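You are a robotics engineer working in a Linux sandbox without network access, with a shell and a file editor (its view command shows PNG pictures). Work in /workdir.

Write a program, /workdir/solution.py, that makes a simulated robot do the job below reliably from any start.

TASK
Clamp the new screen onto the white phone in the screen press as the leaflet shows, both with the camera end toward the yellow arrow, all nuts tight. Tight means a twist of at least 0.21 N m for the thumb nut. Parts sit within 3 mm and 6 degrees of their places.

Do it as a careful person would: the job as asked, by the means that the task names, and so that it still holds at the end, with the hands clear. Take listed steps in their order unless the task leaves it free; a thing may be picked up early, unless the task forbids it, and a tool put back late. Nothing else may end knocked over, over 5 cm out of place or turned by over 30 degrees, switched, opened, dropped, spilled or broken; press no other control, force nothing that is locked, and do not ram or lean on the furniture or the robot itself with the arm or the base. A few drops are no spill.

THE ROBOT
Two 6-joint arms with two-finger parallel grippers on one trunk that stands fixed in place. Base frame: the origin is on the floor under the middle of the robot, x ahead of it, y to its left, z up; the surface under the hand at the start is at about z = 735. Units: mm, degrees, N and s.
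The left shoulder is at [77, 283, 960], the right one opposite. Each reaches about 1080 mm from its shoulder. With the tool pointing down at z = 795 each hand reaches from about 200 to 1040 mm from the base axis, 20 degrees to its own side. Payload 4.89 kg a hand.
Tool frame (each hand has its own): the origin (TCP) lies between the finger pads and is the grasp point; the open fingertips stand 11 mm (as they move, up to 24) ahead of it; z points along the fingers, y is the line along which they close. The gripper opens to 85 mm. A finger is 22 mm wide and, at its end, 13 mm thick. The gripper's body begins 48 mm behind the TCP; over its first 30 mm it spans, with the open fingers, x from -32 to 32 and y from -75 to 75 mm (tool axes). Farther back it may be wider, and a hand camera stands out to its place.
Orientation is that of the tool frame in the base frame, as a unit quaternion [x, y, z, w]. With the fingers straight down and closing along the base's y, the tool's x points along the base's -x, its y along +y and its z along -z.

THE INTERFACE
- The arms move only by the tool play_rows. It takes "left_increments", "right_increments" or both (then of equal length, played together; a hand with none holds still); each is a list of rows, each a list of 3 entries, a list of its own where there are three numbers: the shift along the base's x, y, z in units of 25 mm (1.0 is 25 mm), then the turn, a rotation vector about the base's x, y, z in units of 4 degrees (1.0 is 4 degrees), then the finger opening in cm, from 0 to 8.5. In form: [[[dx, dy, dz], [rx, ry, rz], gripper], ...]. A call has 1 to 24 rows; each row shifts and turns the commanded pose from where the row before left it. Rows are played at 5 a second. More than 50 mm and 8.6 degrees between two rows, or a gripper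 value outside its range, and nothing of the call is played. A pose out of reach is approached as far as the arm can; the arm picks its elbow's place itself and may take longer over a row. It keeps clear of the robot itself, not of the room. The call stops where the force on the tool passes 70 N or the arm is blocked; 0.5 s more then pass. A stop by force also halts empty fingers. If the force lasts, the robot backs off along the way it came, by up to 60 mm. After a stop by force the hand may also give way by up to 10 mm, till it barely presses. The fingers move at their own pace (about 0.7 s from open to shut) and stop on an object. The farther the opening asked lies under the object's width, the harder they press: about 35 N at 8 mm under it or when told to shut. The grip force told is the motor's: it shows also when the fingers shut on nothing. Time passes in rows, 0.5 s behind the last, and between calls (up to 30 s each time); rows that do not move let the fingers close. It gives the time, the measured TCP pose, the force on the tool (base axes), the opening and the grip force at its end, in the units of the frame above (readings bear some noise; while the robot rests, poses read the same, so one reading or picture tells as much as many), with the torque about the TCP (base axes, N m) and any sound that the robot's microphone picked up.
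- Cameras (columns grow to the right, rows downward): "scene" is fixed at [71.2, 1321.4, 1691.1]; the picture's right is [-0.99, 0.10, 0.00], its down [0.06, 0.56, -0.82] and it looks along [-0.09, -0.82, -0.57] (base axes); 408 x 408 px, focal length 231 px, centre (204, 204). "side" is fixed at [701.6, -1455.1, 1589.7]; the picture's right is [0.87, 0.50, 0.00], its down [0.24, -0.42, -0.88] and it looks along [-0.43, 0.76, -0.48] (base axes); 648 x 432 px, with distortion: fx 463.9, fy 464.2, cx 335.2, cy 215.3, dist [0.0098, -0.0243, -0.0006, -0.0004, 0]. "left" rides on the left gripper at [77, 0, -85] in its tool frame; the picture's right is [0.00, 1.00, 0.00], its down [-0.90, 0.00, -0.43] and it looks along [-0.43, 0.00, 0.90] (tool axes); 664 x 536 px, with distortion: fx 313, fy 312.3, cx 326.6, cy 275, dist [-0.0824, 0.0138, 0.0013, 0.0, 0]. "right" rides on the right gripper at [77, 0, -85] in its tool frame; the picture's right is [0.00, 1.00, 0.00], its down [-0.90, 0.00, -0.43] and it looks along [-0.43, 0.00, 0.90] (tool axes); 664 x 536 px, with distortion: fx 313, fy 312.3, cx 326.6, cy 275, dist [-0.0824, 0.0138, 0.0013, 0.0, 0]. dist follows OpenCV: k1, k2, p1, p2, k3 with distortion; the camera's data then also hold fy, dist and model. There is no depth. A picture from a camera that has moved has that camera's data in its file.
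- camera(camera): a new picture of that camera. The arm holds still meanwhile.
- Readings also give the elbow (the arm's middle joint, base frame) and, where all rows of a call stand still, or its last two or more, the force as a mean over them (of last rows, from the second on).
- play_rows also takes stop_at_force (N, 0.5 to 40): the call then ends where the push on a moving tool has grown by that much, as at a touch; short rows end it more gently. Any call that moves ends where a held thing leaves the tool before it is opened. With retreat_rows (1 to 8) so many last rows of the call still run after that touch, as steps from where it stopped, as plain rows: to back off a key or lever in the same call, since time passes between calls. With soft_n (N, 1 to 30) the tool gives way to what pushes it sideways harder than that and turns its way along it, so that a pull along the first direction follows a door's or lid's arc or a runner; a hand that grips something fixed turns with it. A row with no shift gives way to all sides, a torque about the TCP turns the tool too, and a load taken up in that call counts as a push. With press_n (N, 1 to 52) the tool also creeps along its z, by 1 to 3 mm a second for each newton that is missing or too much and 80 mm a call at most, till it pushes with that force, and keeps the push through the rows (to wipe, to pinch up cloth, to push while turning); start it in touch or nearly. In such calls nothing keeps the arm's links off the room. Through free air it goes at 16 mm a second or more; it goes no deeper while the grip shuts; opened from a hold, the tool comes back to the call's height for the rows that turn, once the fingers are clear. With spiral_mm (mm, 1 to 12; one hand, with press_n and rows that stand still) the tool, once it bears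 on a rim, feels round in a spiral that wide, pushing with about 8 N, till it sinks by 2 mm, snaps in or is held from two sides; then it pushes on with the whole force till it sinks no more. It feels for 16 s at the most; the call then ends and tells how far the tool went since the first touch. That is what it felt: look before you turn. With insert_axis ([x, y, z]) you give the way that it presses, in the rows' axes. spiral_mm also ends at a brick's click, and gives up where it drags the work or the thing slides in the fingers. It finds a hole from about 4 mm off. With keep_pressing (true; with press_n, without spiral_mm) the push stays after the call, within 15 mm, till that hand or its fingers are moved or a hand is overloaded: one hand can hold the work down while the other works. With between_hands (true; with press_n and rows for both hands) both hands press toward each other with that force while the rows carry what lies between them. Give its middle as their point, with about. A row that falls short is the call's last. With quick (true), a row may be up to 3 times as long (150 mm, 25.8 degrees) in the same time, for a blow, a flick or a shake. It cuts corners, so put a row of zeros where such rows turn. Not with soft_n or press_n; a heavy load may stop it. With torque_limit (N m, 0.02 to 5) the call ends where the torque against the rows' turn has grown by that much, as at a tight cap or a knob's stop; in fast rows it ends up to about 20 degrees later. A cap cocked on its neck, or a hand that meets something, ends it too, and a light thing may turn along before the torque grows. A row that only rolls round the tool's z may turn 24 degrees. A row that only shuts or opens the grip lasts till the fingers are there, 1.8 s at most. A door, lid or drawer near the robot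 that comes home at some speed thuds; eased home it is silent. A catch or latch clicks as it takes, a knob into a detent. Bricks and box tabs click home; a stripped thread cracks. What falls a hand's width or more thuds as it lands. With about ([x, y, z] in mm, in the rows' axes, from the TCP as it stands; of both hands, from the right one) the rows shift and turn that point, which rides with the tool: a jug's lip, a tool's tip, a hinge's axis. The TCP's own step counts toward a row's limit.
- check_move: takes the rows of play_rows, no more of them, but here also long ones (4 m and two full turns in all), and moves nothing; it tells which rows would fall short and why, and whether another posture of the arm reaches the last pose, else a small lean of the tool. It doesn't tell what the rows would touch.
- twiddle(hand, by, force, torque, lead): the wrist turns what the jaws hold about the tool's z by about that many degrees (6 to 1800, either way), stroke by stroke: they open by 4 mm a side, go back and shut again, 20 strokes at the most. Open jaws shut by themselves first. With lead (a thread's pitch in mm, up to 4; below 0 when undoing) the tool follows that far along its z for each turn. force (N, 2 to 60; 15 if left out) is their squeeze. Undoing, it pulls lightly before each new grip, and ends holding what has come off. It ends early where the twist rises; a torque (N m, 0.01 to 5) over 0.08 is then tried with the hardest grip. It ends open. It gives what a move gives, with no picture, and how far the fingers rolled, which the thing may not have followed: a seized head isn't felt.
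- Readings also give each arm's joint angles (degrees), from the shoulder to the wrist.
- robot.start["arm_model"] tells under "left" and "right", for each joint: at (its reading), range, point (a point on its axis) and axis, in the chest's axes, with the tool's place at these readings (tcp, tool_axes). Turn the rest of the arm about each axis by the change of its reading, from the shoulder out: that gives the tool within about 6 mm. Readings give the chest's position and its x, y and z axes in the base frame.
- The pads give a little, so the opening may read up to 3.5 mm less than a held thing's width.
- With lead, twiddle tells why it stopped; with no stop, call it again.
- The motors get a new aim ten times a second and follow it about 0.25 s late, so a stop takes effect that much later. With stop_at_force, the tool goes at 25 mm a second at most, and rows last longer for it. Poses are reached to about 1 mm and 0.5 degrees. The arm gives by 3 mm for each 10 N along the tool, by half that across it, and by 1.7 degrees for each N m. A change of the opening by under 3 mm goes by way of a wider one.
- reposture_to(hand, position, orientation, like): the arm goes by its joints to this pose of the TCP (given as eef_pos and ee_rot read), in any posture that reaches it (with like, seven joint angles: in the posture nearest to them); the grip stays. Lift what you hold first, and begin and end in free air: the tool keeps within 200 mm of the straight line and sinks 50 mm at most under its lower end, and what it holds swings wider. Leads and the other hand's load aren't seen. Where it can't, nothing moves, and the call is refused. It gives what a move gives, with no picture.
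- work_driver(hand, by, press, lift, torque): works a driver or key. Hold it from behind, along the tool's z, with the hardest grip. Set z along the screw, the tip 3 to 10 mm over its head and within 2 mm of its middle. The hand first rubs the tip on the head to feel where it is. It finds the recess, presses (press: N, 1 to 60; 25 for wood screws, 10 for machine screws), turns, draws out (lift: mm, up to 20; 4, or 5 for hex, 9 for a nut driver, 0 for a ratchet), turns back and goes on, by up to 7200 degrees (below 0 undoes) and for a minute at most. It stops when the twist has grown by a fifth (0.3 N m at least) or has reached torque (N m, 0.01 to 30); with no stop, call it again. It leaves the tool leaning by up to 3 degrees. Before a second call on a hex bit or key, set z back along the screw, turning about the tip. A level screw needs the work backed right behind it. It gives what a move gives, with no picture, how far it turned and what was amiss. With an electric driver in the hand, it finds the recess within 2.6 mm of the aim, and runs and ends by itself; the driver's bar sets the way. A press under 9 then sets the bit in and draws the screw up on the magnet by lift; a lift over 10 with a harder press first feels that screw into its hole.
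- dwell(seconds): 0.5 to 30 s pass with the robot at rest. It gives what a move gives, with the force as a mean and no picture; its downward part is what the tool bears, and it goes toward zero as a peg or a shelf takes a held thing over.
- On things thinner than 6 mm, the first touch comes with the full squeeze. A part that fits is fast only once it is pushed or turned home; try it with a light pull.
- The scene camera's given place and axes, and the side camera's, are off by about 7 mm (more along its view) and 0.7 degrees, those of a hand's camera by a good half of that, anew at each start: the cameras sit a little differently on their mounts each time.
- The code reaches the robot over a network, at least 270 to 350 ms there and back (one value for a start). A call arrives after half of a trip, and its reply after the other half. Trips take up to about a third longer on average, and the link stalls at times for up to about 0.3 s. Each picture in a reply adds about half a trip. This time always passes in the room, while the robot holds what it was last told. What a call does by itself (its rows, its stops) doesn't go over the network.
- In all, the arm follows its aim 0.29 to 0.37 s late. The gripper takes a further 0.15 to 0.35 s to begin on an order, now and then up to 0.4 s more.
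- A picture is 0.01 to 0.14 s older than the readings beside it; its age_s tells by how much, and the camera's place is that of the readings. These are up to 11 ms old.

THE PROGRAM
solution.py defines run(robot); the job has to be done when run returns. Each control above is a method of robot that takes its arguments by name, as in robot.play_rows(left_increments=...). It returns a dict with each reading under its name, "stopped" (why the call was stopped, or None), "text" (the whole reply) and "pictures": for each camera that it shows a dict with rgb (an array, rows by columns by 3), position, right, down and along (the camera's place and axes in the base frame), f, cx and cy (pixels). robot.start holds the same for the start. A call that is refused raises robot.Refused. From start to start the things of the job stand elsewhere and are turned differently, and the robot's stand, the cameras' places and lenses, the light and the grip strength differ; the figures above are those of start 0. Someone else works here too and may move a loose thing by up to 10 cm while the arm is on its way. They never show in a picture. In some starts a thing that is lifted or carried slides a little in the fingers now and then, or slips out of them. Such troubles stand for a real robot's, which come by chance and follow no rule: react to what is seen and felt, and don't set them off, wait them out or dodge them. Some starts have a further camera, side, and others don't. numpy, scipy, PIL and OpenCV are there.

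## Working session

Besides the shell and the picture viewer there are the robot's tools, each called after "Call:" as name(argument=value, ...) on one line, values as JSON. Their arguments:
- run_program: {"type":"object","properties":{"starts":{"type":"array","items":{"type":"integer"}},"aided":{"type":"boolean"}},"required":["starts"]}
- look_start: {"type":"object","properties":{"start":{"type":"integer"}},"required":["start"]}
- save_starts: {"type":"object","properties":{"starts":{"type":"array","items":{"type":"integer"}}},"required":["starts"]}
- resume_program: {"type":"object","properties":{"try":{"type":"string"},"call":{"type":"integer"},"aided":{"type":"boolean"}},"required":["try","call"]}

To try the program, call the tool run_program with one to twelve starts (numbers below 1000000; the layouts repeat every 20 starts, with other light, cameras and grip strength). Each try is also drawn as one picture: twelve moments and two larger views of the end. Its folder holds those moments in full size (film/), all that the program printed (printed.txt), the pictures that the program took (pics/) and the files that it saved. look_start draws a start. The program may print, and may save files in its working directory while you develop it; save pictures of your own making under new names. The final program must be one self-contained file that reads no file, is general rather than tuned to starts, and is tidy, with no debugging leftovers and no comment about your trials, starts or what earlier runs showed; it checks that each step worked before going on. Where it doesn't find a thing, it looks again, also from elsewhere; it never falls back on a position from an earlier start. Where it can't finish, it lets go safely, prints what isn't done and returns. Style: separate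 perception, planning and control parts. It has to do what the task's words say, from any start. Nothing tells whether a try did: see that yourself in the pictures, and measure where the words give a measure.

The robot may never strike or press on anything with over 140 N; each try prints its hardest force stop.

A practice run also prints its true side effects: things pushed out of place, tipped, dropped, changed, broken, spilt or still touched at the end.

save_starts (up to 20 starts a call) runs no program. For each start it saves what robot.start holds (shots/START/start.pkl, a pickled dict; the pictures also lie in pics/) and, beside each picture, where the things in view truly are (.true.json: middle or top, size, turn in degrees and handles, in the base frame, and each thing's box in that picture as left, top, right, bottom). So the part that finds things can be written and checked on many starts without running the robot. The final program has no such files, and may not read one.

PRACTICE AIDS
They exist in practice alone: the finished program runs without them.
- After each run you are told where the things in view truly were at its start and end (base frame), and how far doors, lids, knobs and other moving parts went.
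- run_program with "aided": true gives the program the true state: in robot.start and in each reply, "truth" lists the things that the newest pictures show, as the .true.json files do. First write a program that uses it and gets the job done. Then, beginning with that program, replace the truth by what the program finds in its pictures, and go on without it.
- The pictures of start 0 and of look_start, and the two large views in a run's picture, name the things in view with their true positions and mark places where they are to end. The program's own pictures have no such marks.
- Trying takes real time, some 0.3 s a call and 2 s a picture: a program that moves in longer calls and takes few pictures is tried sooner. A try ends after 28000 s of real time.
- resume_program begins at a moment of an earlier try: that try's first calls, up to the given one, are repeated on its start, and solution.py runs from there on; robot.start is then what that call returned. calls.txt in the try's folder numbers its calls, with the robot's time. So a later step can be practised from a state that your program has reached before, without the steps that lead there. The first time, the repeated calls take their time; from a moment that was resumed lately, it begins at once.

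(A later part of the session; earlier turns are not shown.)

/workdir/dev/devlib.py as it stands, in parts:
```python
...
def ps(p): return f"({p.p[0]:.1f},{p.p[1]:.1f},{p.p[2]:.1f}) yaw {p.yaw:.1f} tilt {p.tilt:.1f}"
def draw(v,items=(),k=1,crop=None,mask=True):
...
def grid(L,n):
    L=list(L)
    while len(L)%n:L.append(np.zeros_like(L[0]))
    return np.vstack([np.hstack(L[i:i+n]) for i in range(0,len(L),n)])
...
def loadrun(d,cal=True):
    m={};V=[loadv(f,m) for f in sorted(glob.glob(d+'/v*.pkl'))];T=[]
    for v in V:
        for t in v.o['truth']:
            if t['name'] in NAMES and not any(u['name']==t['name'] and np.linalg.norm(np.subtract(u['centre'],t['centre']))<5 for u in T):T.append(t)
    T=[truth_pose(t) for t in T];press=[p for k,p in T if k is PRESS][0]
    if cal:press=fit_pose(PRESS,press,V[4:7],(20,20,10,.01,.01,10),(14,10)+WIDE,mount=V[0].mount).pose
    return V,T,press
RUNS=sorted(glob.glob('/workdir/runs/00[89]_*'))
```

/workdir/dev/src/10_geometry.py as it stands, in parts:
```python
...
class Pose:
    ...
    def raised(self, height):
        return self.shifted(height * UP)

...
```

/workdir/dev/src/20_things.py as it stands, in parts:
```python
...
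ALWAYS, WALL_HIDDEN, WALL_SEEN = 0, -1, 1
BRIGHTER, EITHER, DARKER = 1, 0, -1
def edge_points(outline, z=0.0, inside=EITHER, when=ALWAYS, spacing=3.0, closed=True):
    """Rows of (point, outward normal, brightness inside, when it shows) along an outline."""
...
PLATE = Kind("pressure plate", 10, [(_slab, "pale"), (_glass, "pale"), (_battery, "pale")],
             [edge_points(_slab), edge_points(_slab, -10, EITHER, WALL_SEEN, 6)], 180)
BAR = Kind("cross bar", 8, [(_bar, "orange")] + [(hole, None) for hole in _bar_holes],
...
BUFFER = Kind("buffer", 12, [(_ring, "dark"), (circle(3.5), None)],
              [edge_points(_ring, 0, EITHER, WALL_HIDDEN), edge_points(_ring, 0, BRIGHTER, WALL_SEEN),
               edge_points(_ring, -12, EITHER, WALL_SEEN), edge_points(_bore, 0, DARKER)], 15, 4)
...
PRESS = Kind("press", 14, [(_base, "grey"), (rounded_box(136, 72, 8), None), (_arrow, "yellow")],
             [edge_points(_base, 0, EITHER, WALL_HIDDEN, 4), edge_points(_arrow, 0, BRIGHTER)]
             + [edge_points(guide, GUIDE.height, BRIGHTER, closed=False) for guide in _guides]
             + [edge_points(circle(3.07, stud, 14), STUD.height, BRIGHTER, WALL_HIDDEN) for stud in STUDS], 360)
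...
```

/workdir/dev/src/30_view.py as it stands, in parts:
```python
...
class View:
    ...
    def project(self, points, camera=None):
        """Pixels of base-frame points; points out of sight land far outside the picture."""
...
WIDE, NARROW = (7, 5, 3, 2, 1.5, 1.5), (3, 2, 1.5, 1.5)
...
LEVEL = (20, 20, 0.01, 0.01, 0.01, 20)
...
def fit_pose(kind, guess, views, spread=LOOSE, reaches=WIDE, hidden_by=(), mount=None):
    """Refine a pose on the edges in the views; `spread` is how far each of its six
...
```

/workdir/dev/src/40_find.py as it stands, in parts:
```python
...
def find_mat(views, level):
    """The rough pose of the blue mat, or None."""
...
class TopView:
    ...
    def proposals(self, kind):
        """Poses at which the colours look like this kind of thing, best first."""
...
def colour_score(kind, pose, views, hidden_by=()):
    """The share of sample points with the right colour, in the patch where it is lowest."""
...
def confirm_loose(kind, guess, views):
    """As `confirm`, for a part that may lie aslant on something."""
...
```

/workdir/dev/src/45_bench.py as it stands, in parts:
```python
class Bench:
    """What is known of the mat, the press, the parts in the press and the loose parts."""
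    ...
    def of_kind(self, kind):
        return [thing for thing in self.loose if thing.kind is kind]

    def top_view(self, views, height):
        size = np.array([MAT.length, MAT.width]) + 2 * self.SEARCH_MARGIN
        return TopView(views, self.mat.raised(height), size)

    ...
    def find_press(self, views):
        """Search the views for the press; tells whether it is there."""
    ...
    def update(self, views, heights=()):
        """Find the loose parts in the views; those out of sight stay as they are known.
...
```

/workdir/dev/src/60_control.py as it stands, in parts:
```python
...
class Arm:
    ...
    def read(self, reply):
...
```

```bash
cd /workdir/dev && cat src/45_bench.py src/60_control.py
```

```text
class Bench:
    """What is known of the mat, the press, the parts in the press and the loose parts."""

    SEARCH_MARGIN = 80.0
    MIN_QUALITY = 0.55

    def __init__(self, mat):
        self.lay_mat(mat)
        self.press = None
        self.loose = []
        self.mounted = []       # posed in the press's frame

    def lay_mat(self, mat):
        self.mat, self.level = mat, mat.p[2]
        self.grid = Grid(mat.raised(5), (MAT.length + 300, MAT.width + 300), 1.5)
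        self.unexplained = np.zeros(self.grid.shape, bool)

    def ribs(self):
        return [Thing(RIB, self.mat.nudged([x, y, RIB.height, 0, 0, 0])) for x, y in RIBS]

    def press_parts(self):
        return [Thing(PRESS, self.press)] + [Thing(shape, self.press.nudged([x, y, shape.height, 0, 0, 0]))
                                             for shape, places in ((STUD, STUDS), (GUIDE, GUIDES))
                                             for x, y in places]

    def stack(self):
        return [Thing(part.kind, self.press @ part.pose) for part in self.mounted]

    def of_kind(self, kind):
        return [thing for thing in self.loose if thing.kind is kind]

    def top_view(self, views, height):
        size = np.array([MAT.length, MAT.width]) + 2 * self.SEARCH_MARGIN
        return TopView(views, self.mat.raised(height), size)

    def measure_press(self, views, hidden_by=()):
        """Follow the press in new views; tells whether it stands where it was."""
        hidden_by = list(hidden_by) + [thing.body(0.5) for thing in self.stack()]
        seen = confirm(PRESS, self.press, views, LEVEL, WIDE, hidden_by)
        if seen.quality > 0.5:
            self.press = seen.pose
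        return seen.quality > 0.5

    def find_press(self, views):
        """Search the views for the press; tells whether it is there."""
        hidden_by = [thing.body(0.5) for thing in self.stack()] if self.press else []
        if self.press and self.measure_press(views):
            return True
        found = [confirm(PRESS, guess, views, LEVEL if hidden_by else UPRIGHT, (12, 9) + WIDE)
                 for guess in self.top_view(views, PRESS.height).proposals(PRESS)]
        best = max(found, key=lambda thing: thing.quality, default=None)
        if best is None or best.quality < 0.35:
            return False
        self.press = best.pose
        return True

    def update(self, views, heights=()):
        """Find the loose parts in the views; those out of sight stay as they are known.
        `heights` above the mat are searched as well, for a part that fell on the press."""
        in_sight = [thing for thing in self.loose if max(share_in_sight(thing, view) for view in views) > 0.7]
        found = [confirm_loose(thing.kind, thing.pose, views) for thing in in_sight]
        found = [thing for thing in found if thing.quality > self.MIN_QUALITY]
        unseen = [thing for thing in self.loose if thing not in in_sight]
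        for height in (10.0, *heights):
            top_view = self.top_view(views, height)
            for kind in PARTS:
                sure = [thing for thing in found + self.stack() if thing.quality > 0.8]
                if sum(thing.kind is kind for thing in sure + unseen) >= kind.count and len(views) == 1:
                    continue
                if sum(thing.kind is kind for thing in sure) >= kind.count:
                    continue
                for guess in top_view.proposals(kind):
                    if kind.is_round and height == 10.0:
                        guess = guess.at_height(self.level + kind.height)
                    if not any(self.coincide(Thing(kind, guess), thing) for thing in sure + unseen):
                        found.append(confirm_loose(kind, guess, views))
        self.loose = self.distinct(found, unseen)
        self.mark_unexplained(views)

    @staticmethod
    def coincide(one, other):
        """Whether two sightings can only be one and the same thing."""
        if one.kind is not other.kind and not (one.kind in LAYERS and other.kind in LAYERS):
            return False
        shared = one.overlap(other)[0] / (one.kind.length * one.kind.width)
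        return shared > (0.4 if one.kind is other.kind else 0.8)

    def distinct(self, found, unseen):
        """The best sightings, with no thing twice and no more of a kind than there are."""
        kept = []
        found = sorted((thing for thing in found if thing.quality > self.MIN_QUALITY), key=lambda t: -t.quality)
        for thing in sorted(found + unseen, key=lambda t: t.quality < 0.75):
            rivals = kept + [part for part in self.stack() if part.kind is thing.kind or thing.quality < 0.75]
            if sum(other.kind is thing.kind for other in rivals) < thing.kind.count and thing.pose.tilt < 50:
                if not any(self.coincide(thing, other) for other in rivals):
                    kept.append(thing)
        return kept

    def mark_unexplained(self, views):
        """Note where the mat is covered by something that is none of the known things."""
        known = [thing.body(1.5) for thing in self.loose + self.stack() + self.press_parts()]
        seen, blue = np.zeros((2, *self.grid.shape), bool)
        on_mat = self.grid.cover(MAT.body(self.mat, -6))
        for view in views:
            pixels = view.project(self.grid.points[on_mat])
            shown = view.shows(pixels, view.without(known))
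            seen[on_mat] |= shown
            blue[on_mat] |= shown & view.lookup(pixels, colour_mask(view, "blue"))
        strange = np.where(seen, ~blue, self.unexplained).astype(np.uint8)
        for body in known:
            strange[self.grid.cover(body)] = 0
        self.unexplained = cv2.morphologyEx(strange, cv2.MORPH_OPEN, self.grid.disc(1.5)) > 0

    def covers(self, thing):
        """The loose parts that lie on this one."""
        overlaps = [(other, *thing.overlap(other)) for other in self.loose if other is not thing]
        return [other for other, area, middle in overlaps if area > 2 and other.top_at(middle) > thing.top_at(middle)]


# =============================================================================
# Control: one arm
# =============================================================================

class Chain:
    """Kinematics of one arm, to judge reach and to unwind the wrist the right way round."""

    def __init__(self, model, chest):
        self.rest = np.array(model["at"], float)
        self.limits = np.array(model["range"], float)
        self.axes = np.array(model["axis"], float) @ chest.R.T
        self.points = chest.apply(model["point"])
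        self.tool = chest @ Pose(np.array(model["tool_axes"]).T, model["tcp"])
        self.moving = self.limits[:, 1] > self.limits[:, 0]

    def forward(self, joints):
        """The tool's pose and its Jacobian (mm and degrees for each degree)."""
        link, axes, points = Pose(), [], []
        for axis, point, angle in zip(self.axes, self.points, joints - self.rest):
            axes.append(link.R @ axis)
            points.append(link.apply(point))
            rotation = turn(axis * angle)
            link = link @ Pose(rotation, point - rotation @ point)
        tool = link @ self.tool
        return tool, np.c_[np.radians(np.cross(axes, tool.p - np.array(points))), axes].T

    def solve(self, goal, margin=4.0):
        """Joint angles for the goal in the starting posture, or None if it is out of reach."""
        joints = self.rest.copy()
        joints[-1] += self.axes[-1, 2] * wrap(goal.yaw - self.tool.yaw)
        for _ in range(40):
            tool, jacobian = self.forward(joints)
            miss = np.r_[goal.p - tool.p, turn_vector(goal.R @ tool.R.T)]
            if np.abs(miss).max() < 0.5:
                joints[-1] = wrap(joints[-1])
                room = np.minimum(joints - self.limits[:, 0], self.limits[:, 1] - joints)
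                return joints if room[self.moving].min() > margin else None
            step = np.linalg.solve(jacobian.T @ jacobian + 0.01 * np.eye(len(joints)), jacobian.T @ miss)
            joints = joints + step / max(1.0, np.abs(step).max() / 15)
        return None

    def spin(self, joints_from, joints_to):
        """The turn about the vertical that the first and the last joint make together."""
        change = joints_to - joints_from
        return change[0] * self.axes[0, 2] + change[-1] * self.axes[-1, 2]


class Arm:
    """Moves one hand and keeps track of the pose that it is commanded to."""

    ROWS_PER_CALL = 24

    def __init__(self, robot, side):
        self.robot, self.side = robot, side
        start = robot.start
        self.read(start)
        self.aim = self.pose
        self.asked_opening = min(self.opening, FULL_OPENING)
        chest = Pose(np.array(start["chest axes"]).T, start["chest position"])
        self.chain = Chain(start["arm_model"][side], chest)
        self.mount = Mount(start["pictures"][side], self.pose)

    def read(self, reply):
        side = self.side
        self.reply = reply
        self.pose = Pose(Rotation.from_quat(reply[side + "_ee_rot"]).as_matrix(), reply[side + "_eef_pos"])
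        self.force = np.array(reply[side + "_contact_force"], float)
        self.torque = np.array(reply[side + "_torque"], float)
        self.opening = float(reply[side + "_grip_width"])
        self.squeeze = float(reply[side + "_gripper_force"])
        self.joints = np.array(reply[side + "_joint angles"], float)

    def view_of(self, picture):
        return View(picture, self.pose, self.opening, self.mount)

    def look(self):
        return self.view_of(self.robot.camera(camera=self.side)["pictures"][self.side])

    def reaches(self, pose):
        return self.chain.solve(pose) is not None

    def row(self, shift=(0, 0, 0), rotation=(0, 0, 0)):
        return [[float(v) / 25 for v in shift], [float(v) / 4 for v in rotation], self.asked_opening / 10]

    def rows_between(self, start, goal, spin, step):
        rest = turn_vector(turn([0, 0, -spin]) @ goal.R @ start.R.T)
        count = int(np.ceil(max(np.linalg.norm(goal.p - start.p) / step,
                                (abs(spin) + np.linalg.norm(rest)) / 8.0, 1)))
        axes = [turn([0, 0, spin * k / count]) @ turn(rest * k / count) for k in range(count + 1)]
        return [self.row((goal.p - start.p) / count, turn_vector(b @ a.T)) for a, b in zip(axes, axes[1:])]

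    def play(self, rows, goal, **options):
        """Play rows that lead to `goal`; tells whether they all ran."""
        for first in range(0, len(rows), self.ROWS_PER_CALL):
            chunk = {self.side + "_increments": rows[first:first + self.ROWS_PER_CALL]}
            self.read(self.robot.play_rows(**chunk, **options))
            if self.reply["stopped"]:
                self.aim = self.pose
                return False
        self.aim = goal
        return True

    def move(self, *goals, step=40.0, opening=None, **options):
        """Go through the goals in straight lines, `step` mm a row; tells whether it got there."""
        if opening is not None:
            self.asked_opening = opening
        rows, start, joints = [], self.aim, self.joints
        for goal in goals:
            spin = wrap(goal.yaw - start.yaw)
            solved = self.chain.solve(goal, margin=-10)
            if solved is not None:
                spin += 360 * round((self.chain.spin(joints, solved) - spin) / 360)
                joints = solved
            rows += self.rows_between(start, goal, spin, step)
            start = goal
        if not self.play(rows + [self.row()], start, **options):
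            return False
        distance, angle = self.aim.gap_to(self.pose)
        if distance > 4 or angle > 2:
            self.aim = self.pose
            return False
        if np.linalg.norm(self.force) < 2.5:
            self.aim = Pose(self.aim.R @ turn(0.5 * turn_vector(self.aim.R.T @ self.pose.R)),
                            self.aim.p + 0.5 * (self.pose.p - self.aim.p))
        return True

    def settle(self, goal, tolerance=0.45):
        """Come to rest at the goal as exactly as the motors allow."""
        for _ in range(4):
            if not self.move(goal, step=8):
                return False
            if np.linalg.norm((self.pose.p - goal.p)[:2]) < tolerance:
                break
        return True

    def feel(self, goal, force=4.0, step=2.0):
        """Go toward the goal until something is touched; tells whether it was."""
        rows = self.rows_between(self.aim, goal, wrap(goal.yaw - self.aim.yaw), step)
        return not self.play(rows, goal, stop_at_force=force)

    def grip(self, opening):
        self.asked_opening = opening
        self.play([self.row()] * 3, self.aim)

    def twiddle(self, by, **options):
        self.read(self.robot.twiddle(hand=self.side, by=by, **options))
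        self.aim = self.pose
        self.asked_opening = min(self.opening, FULL_OPENING)
```

```bash
cd /workdir/dev && cat dbg.py draft.py collect2.py devlib.py t10.py t11.py; ls ../runs
```

```text
import pickle,time
np.set_printoptions(precision=2,suppress=True,linewidth=170)
_log=open('log.txt','w');_n=[0]
def ps(p): return f"({p.p[0]:.1f},{p.p[1]:.1f},{p.p[2]:.1f}) yaw {p.yaw:.1f} tilt {p.tilt:.1f}"
def log(*a): print(*a,file=_log,flush=True)
def st(a,tag): log(f"  [{tag}] t={a.reply['clock']} {ps(a.pose)} F{a.force} T{a.torque} w={a.opening} g={a.squeeze}", (a.reply['stopped'] or '')[:70], [l for l in a.reply['text'].split('\n') if not l.startswith(('left','right','chest','clock','stopped'))] or '')
def _look(self):
    o=self.robot.camera(camera=self.side);_n[0]+=1;self.truth=o.get('truth')
    pickle.dump({**self.reply,**o,'mount':self.mount.values},open(f'v{_n[0]:03d}.pkl','wb'));log(f'  pic {_n[0]}')
    return self.view_of(o['pictures'][self.side])
Arm.look=_look
NAMES={'screen press base':PRESS,'red rubber bed':BED,'white phone body':PHONE,'new screen':SCREEN,'yellow rubber pad':PAD,'pressure plate':PLATE,'cross bar':BAR,'rubber buffer':BUFFER,'thumb nut':NUT}
def truths(T,kind):
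    return [Pose.level(t['centre'][0],t['centre'][1],t['foot_top_z'][0]+14 if kind is PRESS else t['centre'][2]+kind.height/2,t['yaw']+90) for t in T if NAMES.get(t['name']) is kind]

FLIP=np.diag([-1.,1,-1])
def aimpose(target,yaw,pitch,dist):
    R=downward(yaw,pitch);return Pose(R,np.array(target)-R@np.array([-0.25,0,0.968])*dist-R@[77,0,-85])
def pick(a,kind,g,mat,press,target):
    best=None
    for yaw in ([g.yaw,g.yaw+180] if not kind.is_round else [g.yaw+kind.symmetry*k for k in range(360//kind.symmetry)]):
        t=Pose(downward(yaw),[*g.p[:2],840])
        if not a.reaches(t):continue
        c=abs(wrap(yaw-a.pose.yaw+180))
        if kind.symmetry==360 and not a.reaches(Pose(downward(target.yaw+yaw-g.yaw),[*target.p[:2],840])):continue
        if best is None or c<best[0]:best=(c,t)
    w=26.3 if kind is NUT else kind.width
    a.move(a.aim.at_height(max(a.aim.p[2],850)),best[1].at_height(850),best[1],opening=w+12);v=a.look()
    f=fit_pose(kind,g,[v],LEVEL if kind in(BAR,NUT,BUFFER) else LOOSE);P=f.pose;log(kind.name,'seen',ps(P),round(f.support,2),'truth',ps(g))
    if kind not in (BAR,NUT,BUFFER):P=P.shifted([0,0,0.8])
    k=min(range(0,360,min(kind.symmetry,180)),key=lambda k:abs(wrap(P.yaw+k+180-best[1].yaw)))
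    R=(P.R if P.tilt>2 else turn([0,0,P.yaw]))@turn([0,0,k])@FLIP
    depth=kind.height+2.5
    low=min((P.p+R@[sx*11,sy*(w/2+8),depth])[2] for sx in(1,-1) for sy in(1,-1))
    depth-=max(0,mat+0.5-low)
    G=Pose(R,P.p+R@[0,0,depth-tip_reach(w)])
    a.move(G.nudged([0,0,-18,0,0,0]));t=a.feel(G);st(a,f'down touch={t} depth={depth:.1f}')
    if t:a.move(a.pose.nudged([0,0,-(tip_reach(w)-tip_reach(w+12))-0.2,0,0,0]))
    a.grip(w-9);st(a,'grip')
    held=a.pose.inverse()@P;held.p[1]=0
    a.move(a.aim.shifted([0,0,12]),step=6);st(a,'lift')
    return held,w
def carry(a,kind,held,target,press,above):
    opts=[target@Pose(turn([0,0,k]))@held.inverse() for k in range(0,360,kind.symmetry)]
    opts=[o for o in opts if a.reaches(o.at_height(850))]
    T=min(opts,key=lambda o:abs(a.chain.solve(o.at_height(850))[-1]-a.joints[-1]) if not kind.is_round else abs(wrap(o.yaw-180-press.yaw)))
    H=T.shifted([0,0,above]);a.move(a.aim.at_height(H.p[2]+10),H.shifted([0,0,10]),H);st(a,'over')
    return T
def measure(a,kind,held,press):
    v=a.look();f=fit_pose(kind,a.pose@held,[v],(5,5,5,5,5,5) if not kind.is_round else (5,5,0.3,2,2,5),WIDE if not kind.is_round else (5,3,2,1.5));h2=a.pose.inverse()@f.pose
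    p=fit_pose(PRESS,press,[v],LEVEL,NARROW,[kind.body(f.pose,1)])
    d=held.inverse()@h2
    log('  held',h2.p,'change',d.p,turn_vector(d.R),round(f.support,2),'press',p.pose.p-press.p,round(p.pose.yaw-press.yaw,2),round(p.support,2),p.agreeing)
    return h2,p.pose
def goal_for(a,kind,held,target):
    return min([target@Pose(turn([0,0,k]))@held.inverse() for k in range(0,360,kind.symmetry)],key=lambda o:o.gap_to(a.pose)[1])
def run(robot):
    T=robot.start['truth'];a=Arm(robot,'right');o=Arm(robot,'left')
    o.move(Pose(downward(0),[450,560,1080]))
    press=truths(T,PRESS)[0];V=[]
    for yaw,pitch,dist in[(-80,-20,240),(0,12,220),(80,-20,240)]:
        a.move(aimpose(press.p+[0,0,10],yaw,pitch,dist));V.append(a.look())
    f=fit_pose(PRESS,press,V,(20,20,10,.01,.01,10),(14,10)+WIDE,mount=a.mount);press=f.pose;log('press',ps(press),f.support,a.mount.values.tolist());T=a.truth+T
    a.move(Pose(downward(0,10),press.p+[120,0,300]));a.look();T=a.truth
    mat=press.p[2]-14;z=0
    for kind in LAYERS:
        z+=kind.height;target=press.nudged([0,0,z,0,0,0])
        held,w=pick(a,kind,truths(T,kind)[0],mat,press,target)
        G=carry(a,kind,held,target,press,STUD_HEIGHT+8-z+kind.height)
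        held,p2=measure(a,kind,held,press);G=goal_for(a,kind,held,p2.nudged([0,0,z,0,0,0]))
        a.move(G.shifted([0,0,GUIDE_HEIGHT+4-z+kind.height]),step=15);held,p2=measure(a,kind,held,press);G=goal_for(a,kind,held,p2.nudged([0,0,z,0,0,0]))
        a.settle(G.shifted([0,0,GUIDE_HEIGHT+2-z+kind.height]));log('  err',a.pose.p-G.p)
        t=a.feel(G.shifted([0,0,-1.5]));st(a,f'placed {t} err {a.pose.p-G.p}')
        a.grip(w+9);st(a,'open');a.move(a.aim.shifted([0,0,15]),step=8);a.move(a.aim.at_height(850));v=a.look()
        f=fit_pose(kind,target,[v]);log('  result',ps(press.inverse()@f.pose),round(f.support,2),'want',z,[ps(press.inverse()@t) for t in truths(a.truth,kind)])
    z+=8
    for g,x in zip(truths(T,BAR),(36,-36)):
        kind=BAR;target=press.nudged([x,0,z,0,0,90]);held,w=pick(a,kind,g,mat,press,target)
        G=carry(a,kind,held,target,press,STUD_HEIGHT+5-z+8)
        held,p2=measure(a,kind,held,press);G=goal_for(a,kind,held,p2.nudged([x,0,z,0,0,90]))
        a.settle(G.shifted([0,0,STUD_HEIGHT+1.5-z+8]));log('  err',a.pose.p-G.p)
        t=a.feel(G.shifted([0,0,-1.5]),8);st(a,f'placed {t} err {a.pose.p-G.p}')
        if a.pose.p[2]-G.p[2]>15:
            a.play([a.row()]*5,a.aim,press_n=10,spiral_mm=3);a.aim=a.pose;st(a,f'spiral err {a.pose.p-G.p}')
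        a.grip(w+9);st(a,'open');a.move(a.aim.shifted([0,0,15]),step=8);a.move(a.aim.at_height(850));v=a.look()
        log('  result',[ps(press.inverse()@t) for t in truths(a.truth,kind)])
    for kind in (BUFFER,NUT):
      z+=kind.height
      for i,(g,s) in enumerate(zip(truths(T,kind),STUDS)):
        target=press.nudged([*s,z,0,0,0]);held,w=pick(a,kind,g,mat,press,target)
        G=carry(a,kind,held,target,press,STUD_HEIGHT+5-z+kind.height)
        held,p2=measure(a,kind,held,press);G=Pose(G.R,p2.apply([*s,z])-G.R@held.p)
        a.settle(G.shifted([0,0,STUD_HEIGHT+1.5-z+kind.height]));log('  err',a.pose.p-G.p)
        t=a.feel(G.shifted([0,0,-1.5]),6);st(a,f'placed {t} err {a.pose.p-G.p}')
        if kind is BUFFER and a.pose.p[2]-G.p[2]>15:
            a.play([a.row()]*5,a.aim,press_n=10,spiral_mm=3);a.aim=a.pose;st(a,f'spiral err {a.pose.p-G.p}')
        if kind is NUT:
            for k in range(5):
                t0=time.time();a.twiddle(360 if k==0 else 1440,lead=1.25,torque=0.3);st(a,f'twiddle err {a.pose.p-G.p} wall {time.time()-t0:.0f}')
                if k==0:a.look()
                if a.pose.p[2]-G.p[2]<1:break
        else:a.grip(w+9);st(a,'open')
        a.move(a.aim.shifted([0,0,15]),step=8);a.move(a.aim.at_height(870));v=a.look()
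        log('  result',[ps(press.inverse()@t) for t in truths(a.truth,kind)])
        if kind is NUT:return

def aimpose(target,yaw,pitch,dist):
    R=downward(yaw,pitch);return Pose(R,np.array(target)-R@np.array([-0.25,0,0.968])*dist-R@[77,0,-85])
def run(robot):
    T=robot.start['truth'];arms={s:Arm(robot,s) for s in('left','right')};P=robot.start['pictures']
    mat,size=find_mat([View(P['scene'])]+[a.view_of(P[s]) for s,a in arms.items()],737)
    side='right' if mat.p[1]<=0 else 'left';sg=1 if side=='right' else -1
    a=arms[side];o=arms['left' if side=='right' else 'right']
    o.move(Pose(downward(0),[450,sg*560,1080]));st(o,'parked')
    first=True
    for dx,dy in[(-95,-125),(-95,125),(95,125),(95,-125)]:
        R=downward(0,10);g=Pose(R,mat.apply([dx,dy*sg,310])-R@[77,0,-85])
        log('reach',a.reaches(g),ps(g))
        if first:a.move(g.at_height(a.aim.p[2]));first=False
        ok=a.move(g);st(a,f'survey {ok}');a.look();T=T+a.truth
    press=truths(T,PRESS)[0]
    for yaw,pitch,dist in[(-80,-20,240),(0,12,220),(80,-20,240)]:
        g=aimpose(press.p+[0,0,10],yaw,pitch,dist);log('reach',a.reaches(g),ps(g));ok=a.move(g);st(a,f'cal {ok}');a.look()
    rng=np.random.default_rng(int(abs(press.p[0]*7+press.p[1])))
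    for kind in [SCREEN,PARTS[rng.integers(8)],[BUFFER,NUT][rng.integers(2)]]:
        L=truths(T,kind)
        if not L:continue
        g=min(L,key=lambda g:g.p[0]);yaw=wrap(g.yaw,180) if not kind.is_round else rng.uniform(-90,90)
        h=Pose(downward(yaw),[*g.p[:2],850]);log('reach',kind.name,a.reaches(h),ps(h))
        if not a.reaches(h):continue
        ok=a.move(a.aim.at_height(max(870,a.aim.p[2])),h.at_height(870),h,opening=kind.width+12);st(a,f'hover {ok}');a.look()
        r=robot.check_move(**{side+'_increments':[a.row([0,0,-90])]});log(r['text'][:600])
    log(robot.check_move(**{side+'_increments':[a.row([0,0,-90]),a.row([130-a.aim.p[0],-a.aim.p[1],0])]}))
import glob,pickle,json,sys,time
for _f in sorted(glob.glob('/workdir/dev/src/[1-9]*.py')): exec(compile(open(_f).read(),_f,'exec'))
np.set_printoptions(precision=2,suppress=True,linewidth=170)
def loadv(f,mounts):
    o=pickle.load(open(f,'rb'));h=list(o['pictures'])[0];p=o['pictures'][h]
    tool=Pose(Rotation.from_quat(o[h+'_ee_rot']).as_matrix(),o[h+'_eef_pos'])
    if h not in mounts: mounts[h]=Mount(p,tool)
    v=View(p,tool,o[h+'_grip_width'],mounts[h]);v.o=o;v.name=f.split('/')[-1];return v
def ps(p): return f"({p.p[0]:.1f},{p.p[1]:.1f},{p.p[2]:.1f}) yaw {p.yaw:.1f} tilt {p.tilt:.1f}"
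def draw(v,items=(),k=1,crop=None,mask=True):
    im=np.clip(v.image[:,:,::-1],0,255).astype(np.uint8).copy()
    im=cv2.resize(im,None,fx=k,fy=k,interpolation=cv2.INTER_CUBIC)
    if mask:
        cs,_=cv2.findContours(cv2.resize(v.free,None,fx=k,fy=k,interpolation=cv2.INTER_NEAREST),cv2.RETR_LIST,cv2.CHAIN_APPROX_NONE);cv2.drawContours(im,cs,-1,(255,0,255),1)
    for kind,pose in items:
        for a in v.project(pose.apply(kind.edges[:,:3])): cv2.circle(im,tuple(np.round((a+.5)*k-.5).astype(int)),1,(0,255,0),-1)
    if crop: im=im[int(crop[1]*k):int(crop[3]*k),int(crop[0]*k):int(crop[2]*k)]
    return im
def grid(L,n):
    L=list(L)
    while len(L)%n:L.append(np.zeros_like(L[0]))
    return np.vstack([np.hstack(L[i:i+n]) for i in range(0,len(L),n)])
NAMES={'screen press base':PRESS,'red rubber bed':BED,'white phone body':PHONE,'new screen':SCREEN,'yellow rubber pad':PAD,'pressure plate':PLATE,'cross bar':BAR,'rubber buffer':BUFFER,'thumb nut':NUT}
def truth_pose(t):
    k=NAMES[t['name']];c=t['centre']
    return k,Pose.level(c[0],c[1],751 if k is PRESS else c[2]+k.height/2,t['yaw']+90)
def loadrun(d,cal=True):
    m={};V=[loadv(f,m) for f in sorted(glob.glob(d+'/v*.pkl'))];T=[]
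    for v in V:
        for t in v.o['truth']:
            if t['name'] in NAMES and not any(u['name']==t['name'] and np.linalg.norm(np.subtract(u['centre'],t['centre']))<5 for u in T):T.append(t)
    T=[truth_pose(t) for t in T];press=[p for k,p in T if k is PRESS][0]
    if cal:press=fit_pose(PRESS,press,V[4:7],(20,20,10,.01,.01,10),(14,10)+WIDE,mount=V[0].mount).pose
    return V,T,press
RUNS=sorted(glob.glob('/workdir/runs/00[89]_*'))
from devlib import *
for d in RUNS[int(sys.argv[1]):int(sys.argv[2])]:
    V,T,press=loadrun(d,cal=False);t0=time.time()
    b=Bench(find_mat(V[:4],737));ok=b.find_press(V[:4])
    b.press=fit_pose(PRESS,b.press,V[4:7],(20,20,10,.01,.01,10),(14,10)+WIDE,mount=V[0].mount).pose
    b.lay_mat(find_mat(V[:4],b.press.p[2]-14));t1=time.time()
    b.update(V[:7]);t2=time.time();b.lay_mat(fit_mat(b.mat,V[:7],[t.body(1) for t in b.loose+b.press_parts()]));b.mark_unexplained(V[:7])
    def rep():
        out=[]
        for th in b.loose:
            kind=th.kind
            e=min([(np.linalg.norm((th.pose.p-q.p)[:2]),th.pose.p[2]-q.p[2],wrap(th.pose.yaw-q.yaw,kind.symmetry)) for k,q in T if k is kind],default=(999,0,0))
            if th.quality<.8 or e[0]>2 or abs(e[1])>2 or (abs(e[2])>2 and not kind.is_round):out.append(f'{kind.name} {th.quality:.2f}[{e[0]:.0f},{e[1]:.0f},{e[2]:.0f}|{th.pose.tilt:.0f}]')
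        return out,'missing',[k.name for k in PARTS if len(b.of_kind(k))<k.count],'unexp',int(b.unexplained.sum()*2.25)
    print(d[-2:],ok,f'{wrap(b.press.yaw-press.yaw):.1f} mat {b.mat.yaw:.1f} t {t1-t0:.1f} {t2-t1:.1f}',*rep(),[(c.kind.name,t.kind.name) for t in b.loose for c in b.covers(t)])
    for v in V[7:]:
        t=time.time();b.update([v]);print('     ',f'{time.time()-t:.1f}',*rep())
from devlib import *
d=RUNS[2]
for d in RUNS:
  out=[]
  for vs,re in ((slice(4,7),(14,10)+WIDE),(slice(0,7),(14,10)+WIDE),(slice(0,7),(14,10,10,7)+WIDE)):
    V,T,press=loadrun(d,cal=False);b=Bench(find_mat(V[:4],737));ok=b.find_press(V[:4]);g=b.press
    f=fit_pose(PRESS,b.press,V[vs],(20,20,10,.01,.01,10),re,mount=V[0].mount);out.append(f'{f.pose.p-press.p} {f.support:.2f}')
  print(d[-2:],g.p-press.p,*out,V[0].mount.values-V[0].mount.nominal)
002_start0
003_start0
004_start0
005_start21
005_start24
005_start26
005_start39
006_start27
007_start23
007_start33
008_start40
008_start41
008_start42
008_start43
008_start44
008_start45
008_start46
008_start47
008_start48
008_start49
009_start50
009_start52
009_start54
009_start56
009_start57
009_start58
009_start59
```

```bash
cd /workdir/dev && cat > t13.py <<'E'
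from devlib import *
V,T,press=loadrun(RUNS[2],cal=False)
cv2.imwrite('/tmp/a.png',cv2.resize(grid([draw(v,mask=False) for v in V[:9]],3),None,fx=.7,fy=.7,interpolation=cv2.INTER_AREA))
E
python t13.py; grep -v "^  pic" ../runs/007_start23/log.txt | tail -22 | cut -c1-420
```

```text
  [open] t=322.1 (415.3,-30.5,816.5) yaw 177.3 tilt 0.5 F[-0.1 -0.4  0.9] T[-0.05  0.01  0.02] w=27.8 g=0.0  
  result ['(36.5,45.9,48.2) yaw -113.0 tilt 0.0', '(-35.9,-45.0,48.2) yaw 164.0 tilt 0.0', '(36.3,-47.3,48.2) yaw 153.0 tilt 0.0', '(124.6,45.4,-1.8) yaw 20.0 tilt 0.0']
buffer seen (509.2,56.8,749.0) yaw 17.0 tilt 0.0 0.96 truth (509.0,57.0,749.0) yaw 17.0 tilt 0.0
  [down touch=True depth=11.7] t=332.7 (509.9,57.7,767.3) yaw -178.1 tilt 0.3 F[0.4 0.3 0. ] T[0.04 0.   0.  ] w=31.3 g=0.2 stopped in row 9 (right hand): the force on the tool changed by as muc 
  [grip] t=336.1 (510.1,57.7,768.6) yaw -178.1 tilt 0.1 F[-0.1  0.  -0.5] T[0.02 0.02 0.03] w=18.1 g=19.3  
  [lift] t=337.7 (511.5,56.7,779.6) yaw -178.1 tilt 0.1 F[ 0.1  0.9 -0.4] T[ 0.03 -0.01 -0.02] w=18.1 g=19.0  
  [over] t=340.6 (348.2,65.7,848.7) yaw 177.0 tilt 0.4 F[-0.8 -0.3  0.4] T[-0.01  0.04  0.02] w=18.1 g=19.4  
  held [ 1.04  0.21 19.62] change [-0.06  0.23 -0.02] [-0.03 -0.56  0.  ] 0.76 press [-0.15  0.29 -0.  ] -0.1 0.85 85
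  err [-0.18 -0.12 25.22]
  [placed False err [ 1.22  0.38 -0.88]] t=346.3 (350.8,66.3,817.5) yaw 177.0 tilt 0.1 F[-1.3 -0.7  3. ] T[-0.11  0.03  0.  ] w=18.1 g=18.0  
  [open] t=348.7 (350.7,66.3,817.7) yaw 177.0 tilt 0.2 F[-0.9  0.3  0. ] T[-0.01  0.    0.  ] w=28.1 g=0.1  
  result ['(36.5,45.9,48.2) yaw -113.0 tilt 0.0', '(-35.9,-46.0,48.2) yaw 164.0 tilt 0.0', '(36.3,-47.3,48.2) yaw 153.0 tilt 0.0', '(-35.6,46.1,48.2) yaw 20.0 tilt 0.0']
thumb nut seen (366.8,-165.0,751.0) yaw 119.8 tilt 0.0 1.0 truth (367.0,-165.0,751.0) yaw 120.0 tilt 0.0
  [down touch=False depth=13.7] t=360.5 (367.8,-165.0,761.6) yaw -168.3 tilt 0.1 F[ 0.3 -0.6 -0.3] T[ 0.   -0.03 -0.02] w=38.0 g=0.0  
  [grip] t=362.5 (367.7,-166.2,761.8) yaw -168.3 tilt 0.1 F[-0.2  0.1  0.8] T[ 0.01  0.   -0.01] w=25.6 g=18.7  
  [lift] t=364.1 (366.6,-166.3,773.5) yaw -168.3 tilt 0.1 F[ 0.2  0.9 -0.5] T[-0.02  0.   -0.01] w=25.6 g=18.6  
  [over] t=367.0 (420.1,60.9,844.8) yaw 176.8 tilt 0.3 F[-0.1  1.1 -0.1] T[ 0.05 -0.01 -0.01] w=17.4 g=0.0 stopped in row 10 (right hand): the held thing left the tool; the comm 
  held [-1.27 -0.61 10.8 ] change [-1.18 -1.66  0.  ] [ 0.04 -0.03 -0.07] 0.06 press [ 0.11  0.25 -0.  ] 0.05 0.75 138
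  err [ 0.35 -0.19 14.45]
  [placed False err [ 0.45 -0.29 -1.65]] t=372.9 (419.8,62.8,821.9) yaw 176.8 tilt 0.1 F[-0.6 -0.1  0.8] T[-0.03  0.02 -0.02] w=17.4 g=0.9  
  [twiddle err [ 1.55 -0.69 -0.25] wall 72] t=402.5 (420.9,62.4,823.3) yaw 177.1 tilt 0.3 F[-0.9 -0.2  0.5] T[-0.02  0.03  0.01] w=14.7 g=0.0  ['fingers rolled: 360.0', 'strokes: 4']
  result ['(58.1,-82.2,0.2) yaw 90.0 tilt 0.0', '(57.9,-252.4,0.2) yaw 138.0 tilt 0.0', '(11.5,-109.6,0.2) yaw 176.0 tilt 0.0', '(-60.6,-225.5,0.2) yaw -31.0 tilt 0.0']
```

View /tmp/a.png

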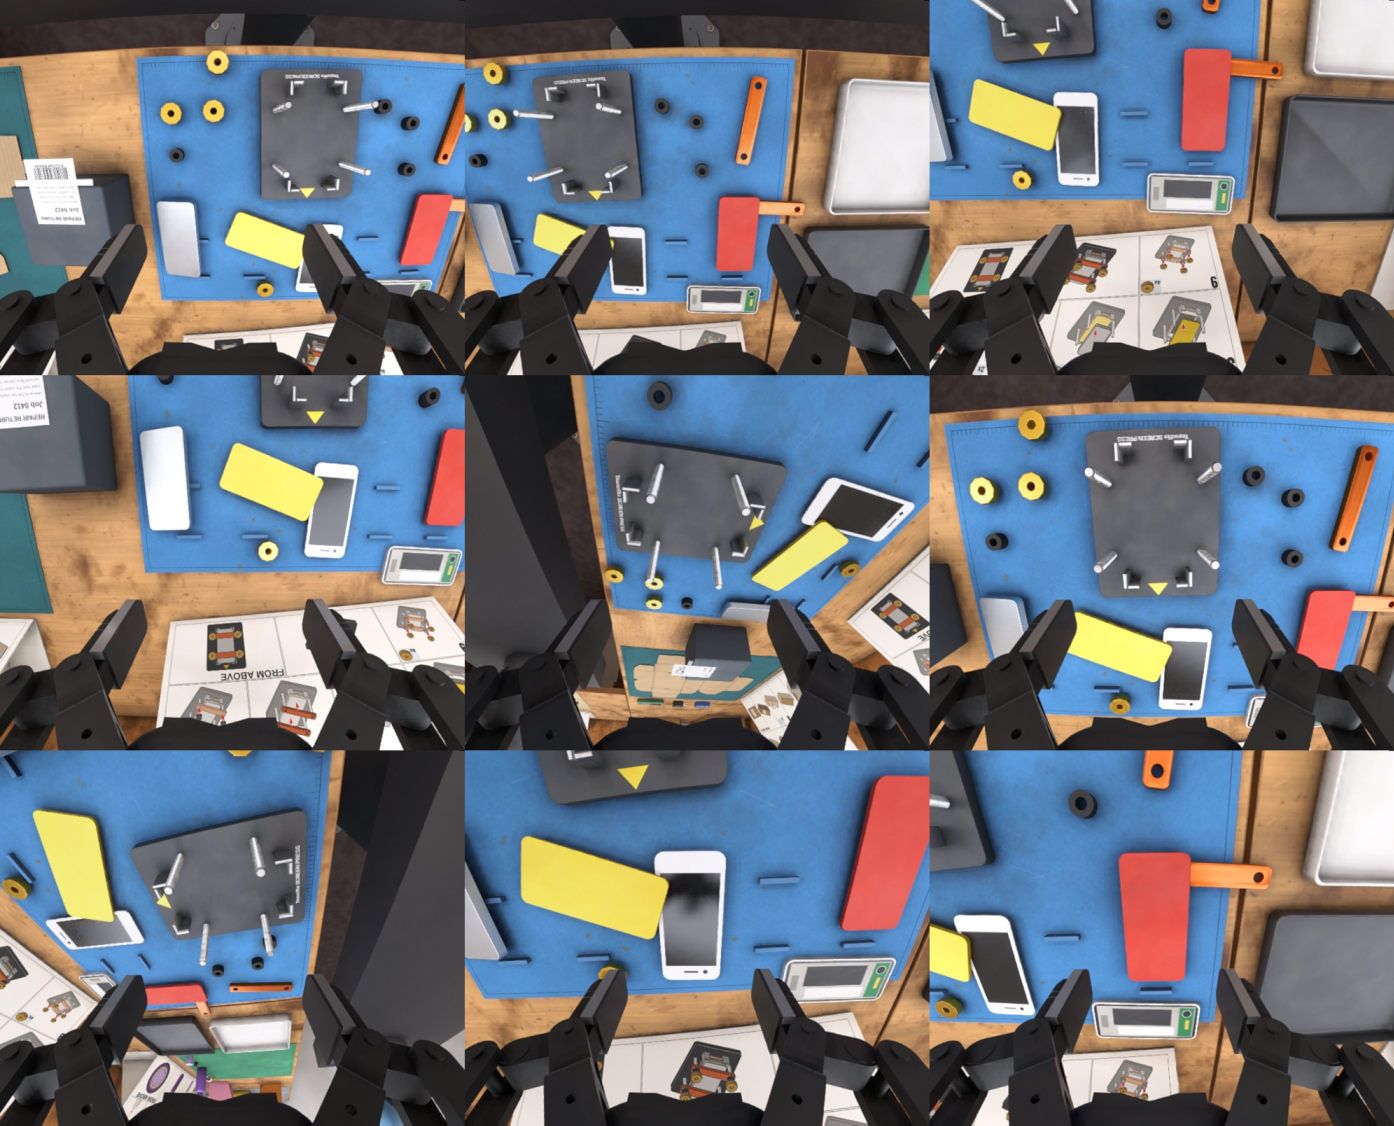

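```bash
cd /workdir/dev && python - <<'E'
import re
s=open('src/20_things.py').read()
s=s.replace("""             [edge_points(_slab), edge_points(_slab, -10, EITHER, WALL_SEEN, 6)], 180)""","""             [edge_points(_slab, 0, BRIGHTER)], 180)""")
open('src/20_things.py','w').write(s)
E
cat > t11.py <<'E'
from devlib import *
for d in RUNS:
  out=[]
  V,T,press=loadrun(d,cal=False);b=Bench(find_mat(V[:4],737));ok=b.find_press(V[:4]);g=b.press;m=V[0].mount;t0=time.time()
  for dz,lz in ((0,0),(6,0),(-6,0),(0,6),(0,-6)):
    m.values=m.nominal+[0,0,lz,0,0,0]
    gg=fit_pose(PRESS,g.raised(dz),V[:4],LEVEL,WIDE).pose
    f=fit_pose(PRESS,gg,V[:7],(20,20,10,.01,.01,10),(14,10)+WIDE,mount=m);out.append(f'{np.linalg.norm(f.pose.p-press.p):.1f} {f.support:.2f} |')
  print(d[-2:],g.p-press.p,*out,m.values-m.nominal,round(time.time()-t0,1))
E
python t11.py
```

```text
40 [-0.29  0.82  4.07] 0.6 0.96 | 0.6 0.96 | 0.6 0.96 | 0.6 0.96 | 0.6 0.96 | [ 0.28 -2.05  4.07 -0.12 -0.12 -0.05] 2.8
41 [-4.05  3.82 -2.83] 0.6 0.96 | 0.6 0.96 | 0.6 0.96 | 0.6 0.96 | 0.6 0.96 | [-3.22  1.5  -1.87 -0.5  -0.18  0.34] 2.8
42 [-6.98 -2.44  2.92] 15.1 0.77 | 15.4 0.77 | 0.4 0.96 | 0.4 0.96 | 10.5 0.84 | [-1.35 -1.85 12.31 -0.6   0.    0.24] 3.0
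43 [-1.77 -5.09  8.3 ] 0.7 0.96 | 0.7 0.96 | 0.7 0.96 | 0.7 0.96 | 0.7 0.96 | [0.65 0.68 9.59 0.14 0.65 0.01] 3.0
44 [-3.54 -0.75 -2.68] 0.1 0.97 | 0.1 0.97 | 0.1 0.97 | 0.1 0.97 | 0.1 0.97 | [-1.81  3.68 -1.62 -0.05  0.38  0.05] 2.9
45 [ 1.66 -1.65 -7.04] 0.9 0.96 | 0.9 0.96 | 0.9 0.96 | 0.9 0.96 | 0.9 0.96 | [ 1.42 -0.02 -6.48  0.01  0.02  0.23] 2.4
46 [-4.7  -1.19 -3.71] 1.3 0.95 | 1.3 0.95 | 1.3 0.95 | 1.3 0.95 | 1.3 0.95 | [ 1.94  1.83 -2.03 -0.51 -0.15  0.04] 2.5
47 [ 4.79  2.02 -7.67] 0.6 0.96 | 0.6 0.95 | 0.6 0.95 | 0.6 0.96 | 0.6 0.96 | [-0.9  -1.93 -7.76  0.08 -0.25  0.46] 2.5
48 [ 0.4  -1.17  1.53] 0.0 0.95 | 0.0 0.95 | 0.0 0.95 | 0.0 0.95 | 0.0 0.95 | [ 3.32 -0.    1.88  0.19 -0.25 -0.27] 1.6
49 [-2.4   3.38 -5.29] 0.6 0.95 | 0.6 0.95 | 0.6 0.95 | 0.6 0.95 | 0.6 0.95 | [-3.72  2.76 -4.04 -0.1  -0.03  0.29] 1.7
50 [ 2.98 -1.26  2.6 ] 0.1 0.96 | 0.1 0.96 | 0.1 0.96 | 0.1 0.96 | 0.1 0.96 | [ 1.07 -5.14  1.27 -0.31  0.09 -0.18] 1.6
52 [ 2.35  1.78 -5.45] 0.6 0.97 | 0.6 0.97 | 0.6 0.97 | 0.6 0.97 | 0.6 0.97 | [-2.23 -4.21 -6.62 -0.51  0.17 -0.17] 1.6
54 [ 2.37  0.68 -6.06] 0.6 0.96 | 0.6 0.96 | 0.6 0.96 | 0.6 0.96 | 0.6 0.96 | [ 0.45 -1.58 -6.05 -0.18 -0.18 -0.02] 1.6
56 [-1.66 -4.01  3.28] 0.5 0.96 | 0.5 0.96 | 0.5 0.96 | 0.5 0.96 | 0.5 0.96 | [ 3.18 -2.68  3.4  -0.34  0.22 -0.59] 1.6
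57 [-0.46  4.39  3.01] 0.3 0.95 | 0.3 0.95 | 0.3 0.95 | 0.3 0.95 | 0.3 0.95 | [-0.93  0.92  3.69  0.27 -0.44 -0.23] 3.2
58 [-0.54 -3.21  3.85] 0.6 0.96 | 0.6 0.96 | 0.6 0.96 | 0.6 0.96 | 0.6 0.96 | [ 1.64 -1.21  4.32 -0.07  0.21  0.05] 3.5
59 [-2.76  1.34  6.79] 0.5 0.94 | 0.5 0.94 | 0.5 0.94 | 0.5 0.94 | 0.5 0.94 | [-1.62 -1.54  7.04 -0.36  0.2  -0.27] 1.7
```

```bash
cd /workdir/dev && cat > t14.py <<'E'
from devlib import *
ims=[]
for d in [r for r in RUNS if r[-2:] in('40','52','59')]:
    V,T,press=loadrun(d,cal=True)
    b=Bench(find_mat(V[:4],737));b.press=press;b.update(V[:7])
    tv=b.top_view(V[:7],10);pr=tv.proposals(BUFFER)
    for k,q in T:
        if k is BUFFER and min(np.linalg.norm(t.pose.p-q.p) for t in b.of_kind(BUFFER))>5:
            c=confirm_loose(BUFFER,q,V[:7])
            print(d[-2:],ps(q),'prop dist',[round(np.linalg.norm(p.p-q.p)) for p in pr],ps(c.pose),c.quality,colour_score(BUFFER,c.pose,V[:7]))
            row=[]
            for v in V[:7]:
                u=v.project(q.p[None])[0].astype(int);im=cv2.copyMakeBorder(draw(v,mask=False),40,40,40,40,0)
                row.append(cv2.resize(im[u[1]+10:u[1]+70,u[0]+10:u[0]+70],(180,180),interpolation=cv2.INTER_CUBIC) if 0<u[0]<660 and 0<u[1]<530 else np.zeros((180,180,3),np.uint8))
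            ims+=row
cv2.imwrite('/tmp/a.png',grid(ims,7))
E
python t14.py
```

```text
40 (310.0,-113.0,749.0) yaw -161.0 tilt 0.0 prop dist [419, 154, 212, 593, 338, 495, 86] (308.1,-113.0,747.1) yaw -160.6 tilt 11.1 0.8163265306122449 0.6666666666666666
52 (312.0,146.0,749.0) yaw 126.0 tilt 0.0 prop dist [200, 302, 64, 292, 501, 337, 571] (312.0,146.6,749.1) yaw 126.1 tilt 0.6 0.9324324324324325 0.8625
59 (503.0,-67.0,748.0) yaw 20.0 tilt 0.0 prop dist [195, 194, 282, 460, 74, 463, 112] (501.8,-66.2,747.6) yaw 20.3 tilt 9.3 0.5260443527591543 0.5
59 (509.0,149.0,749.0) yaw 30.0 tilt 0.0 prop dist [57, 105, 281, 487, 186, 300, 136] (508.4,149.4,748.1) yaw 30.5 tilt 10.5 0.7429906542056075 0.710958904109589
```

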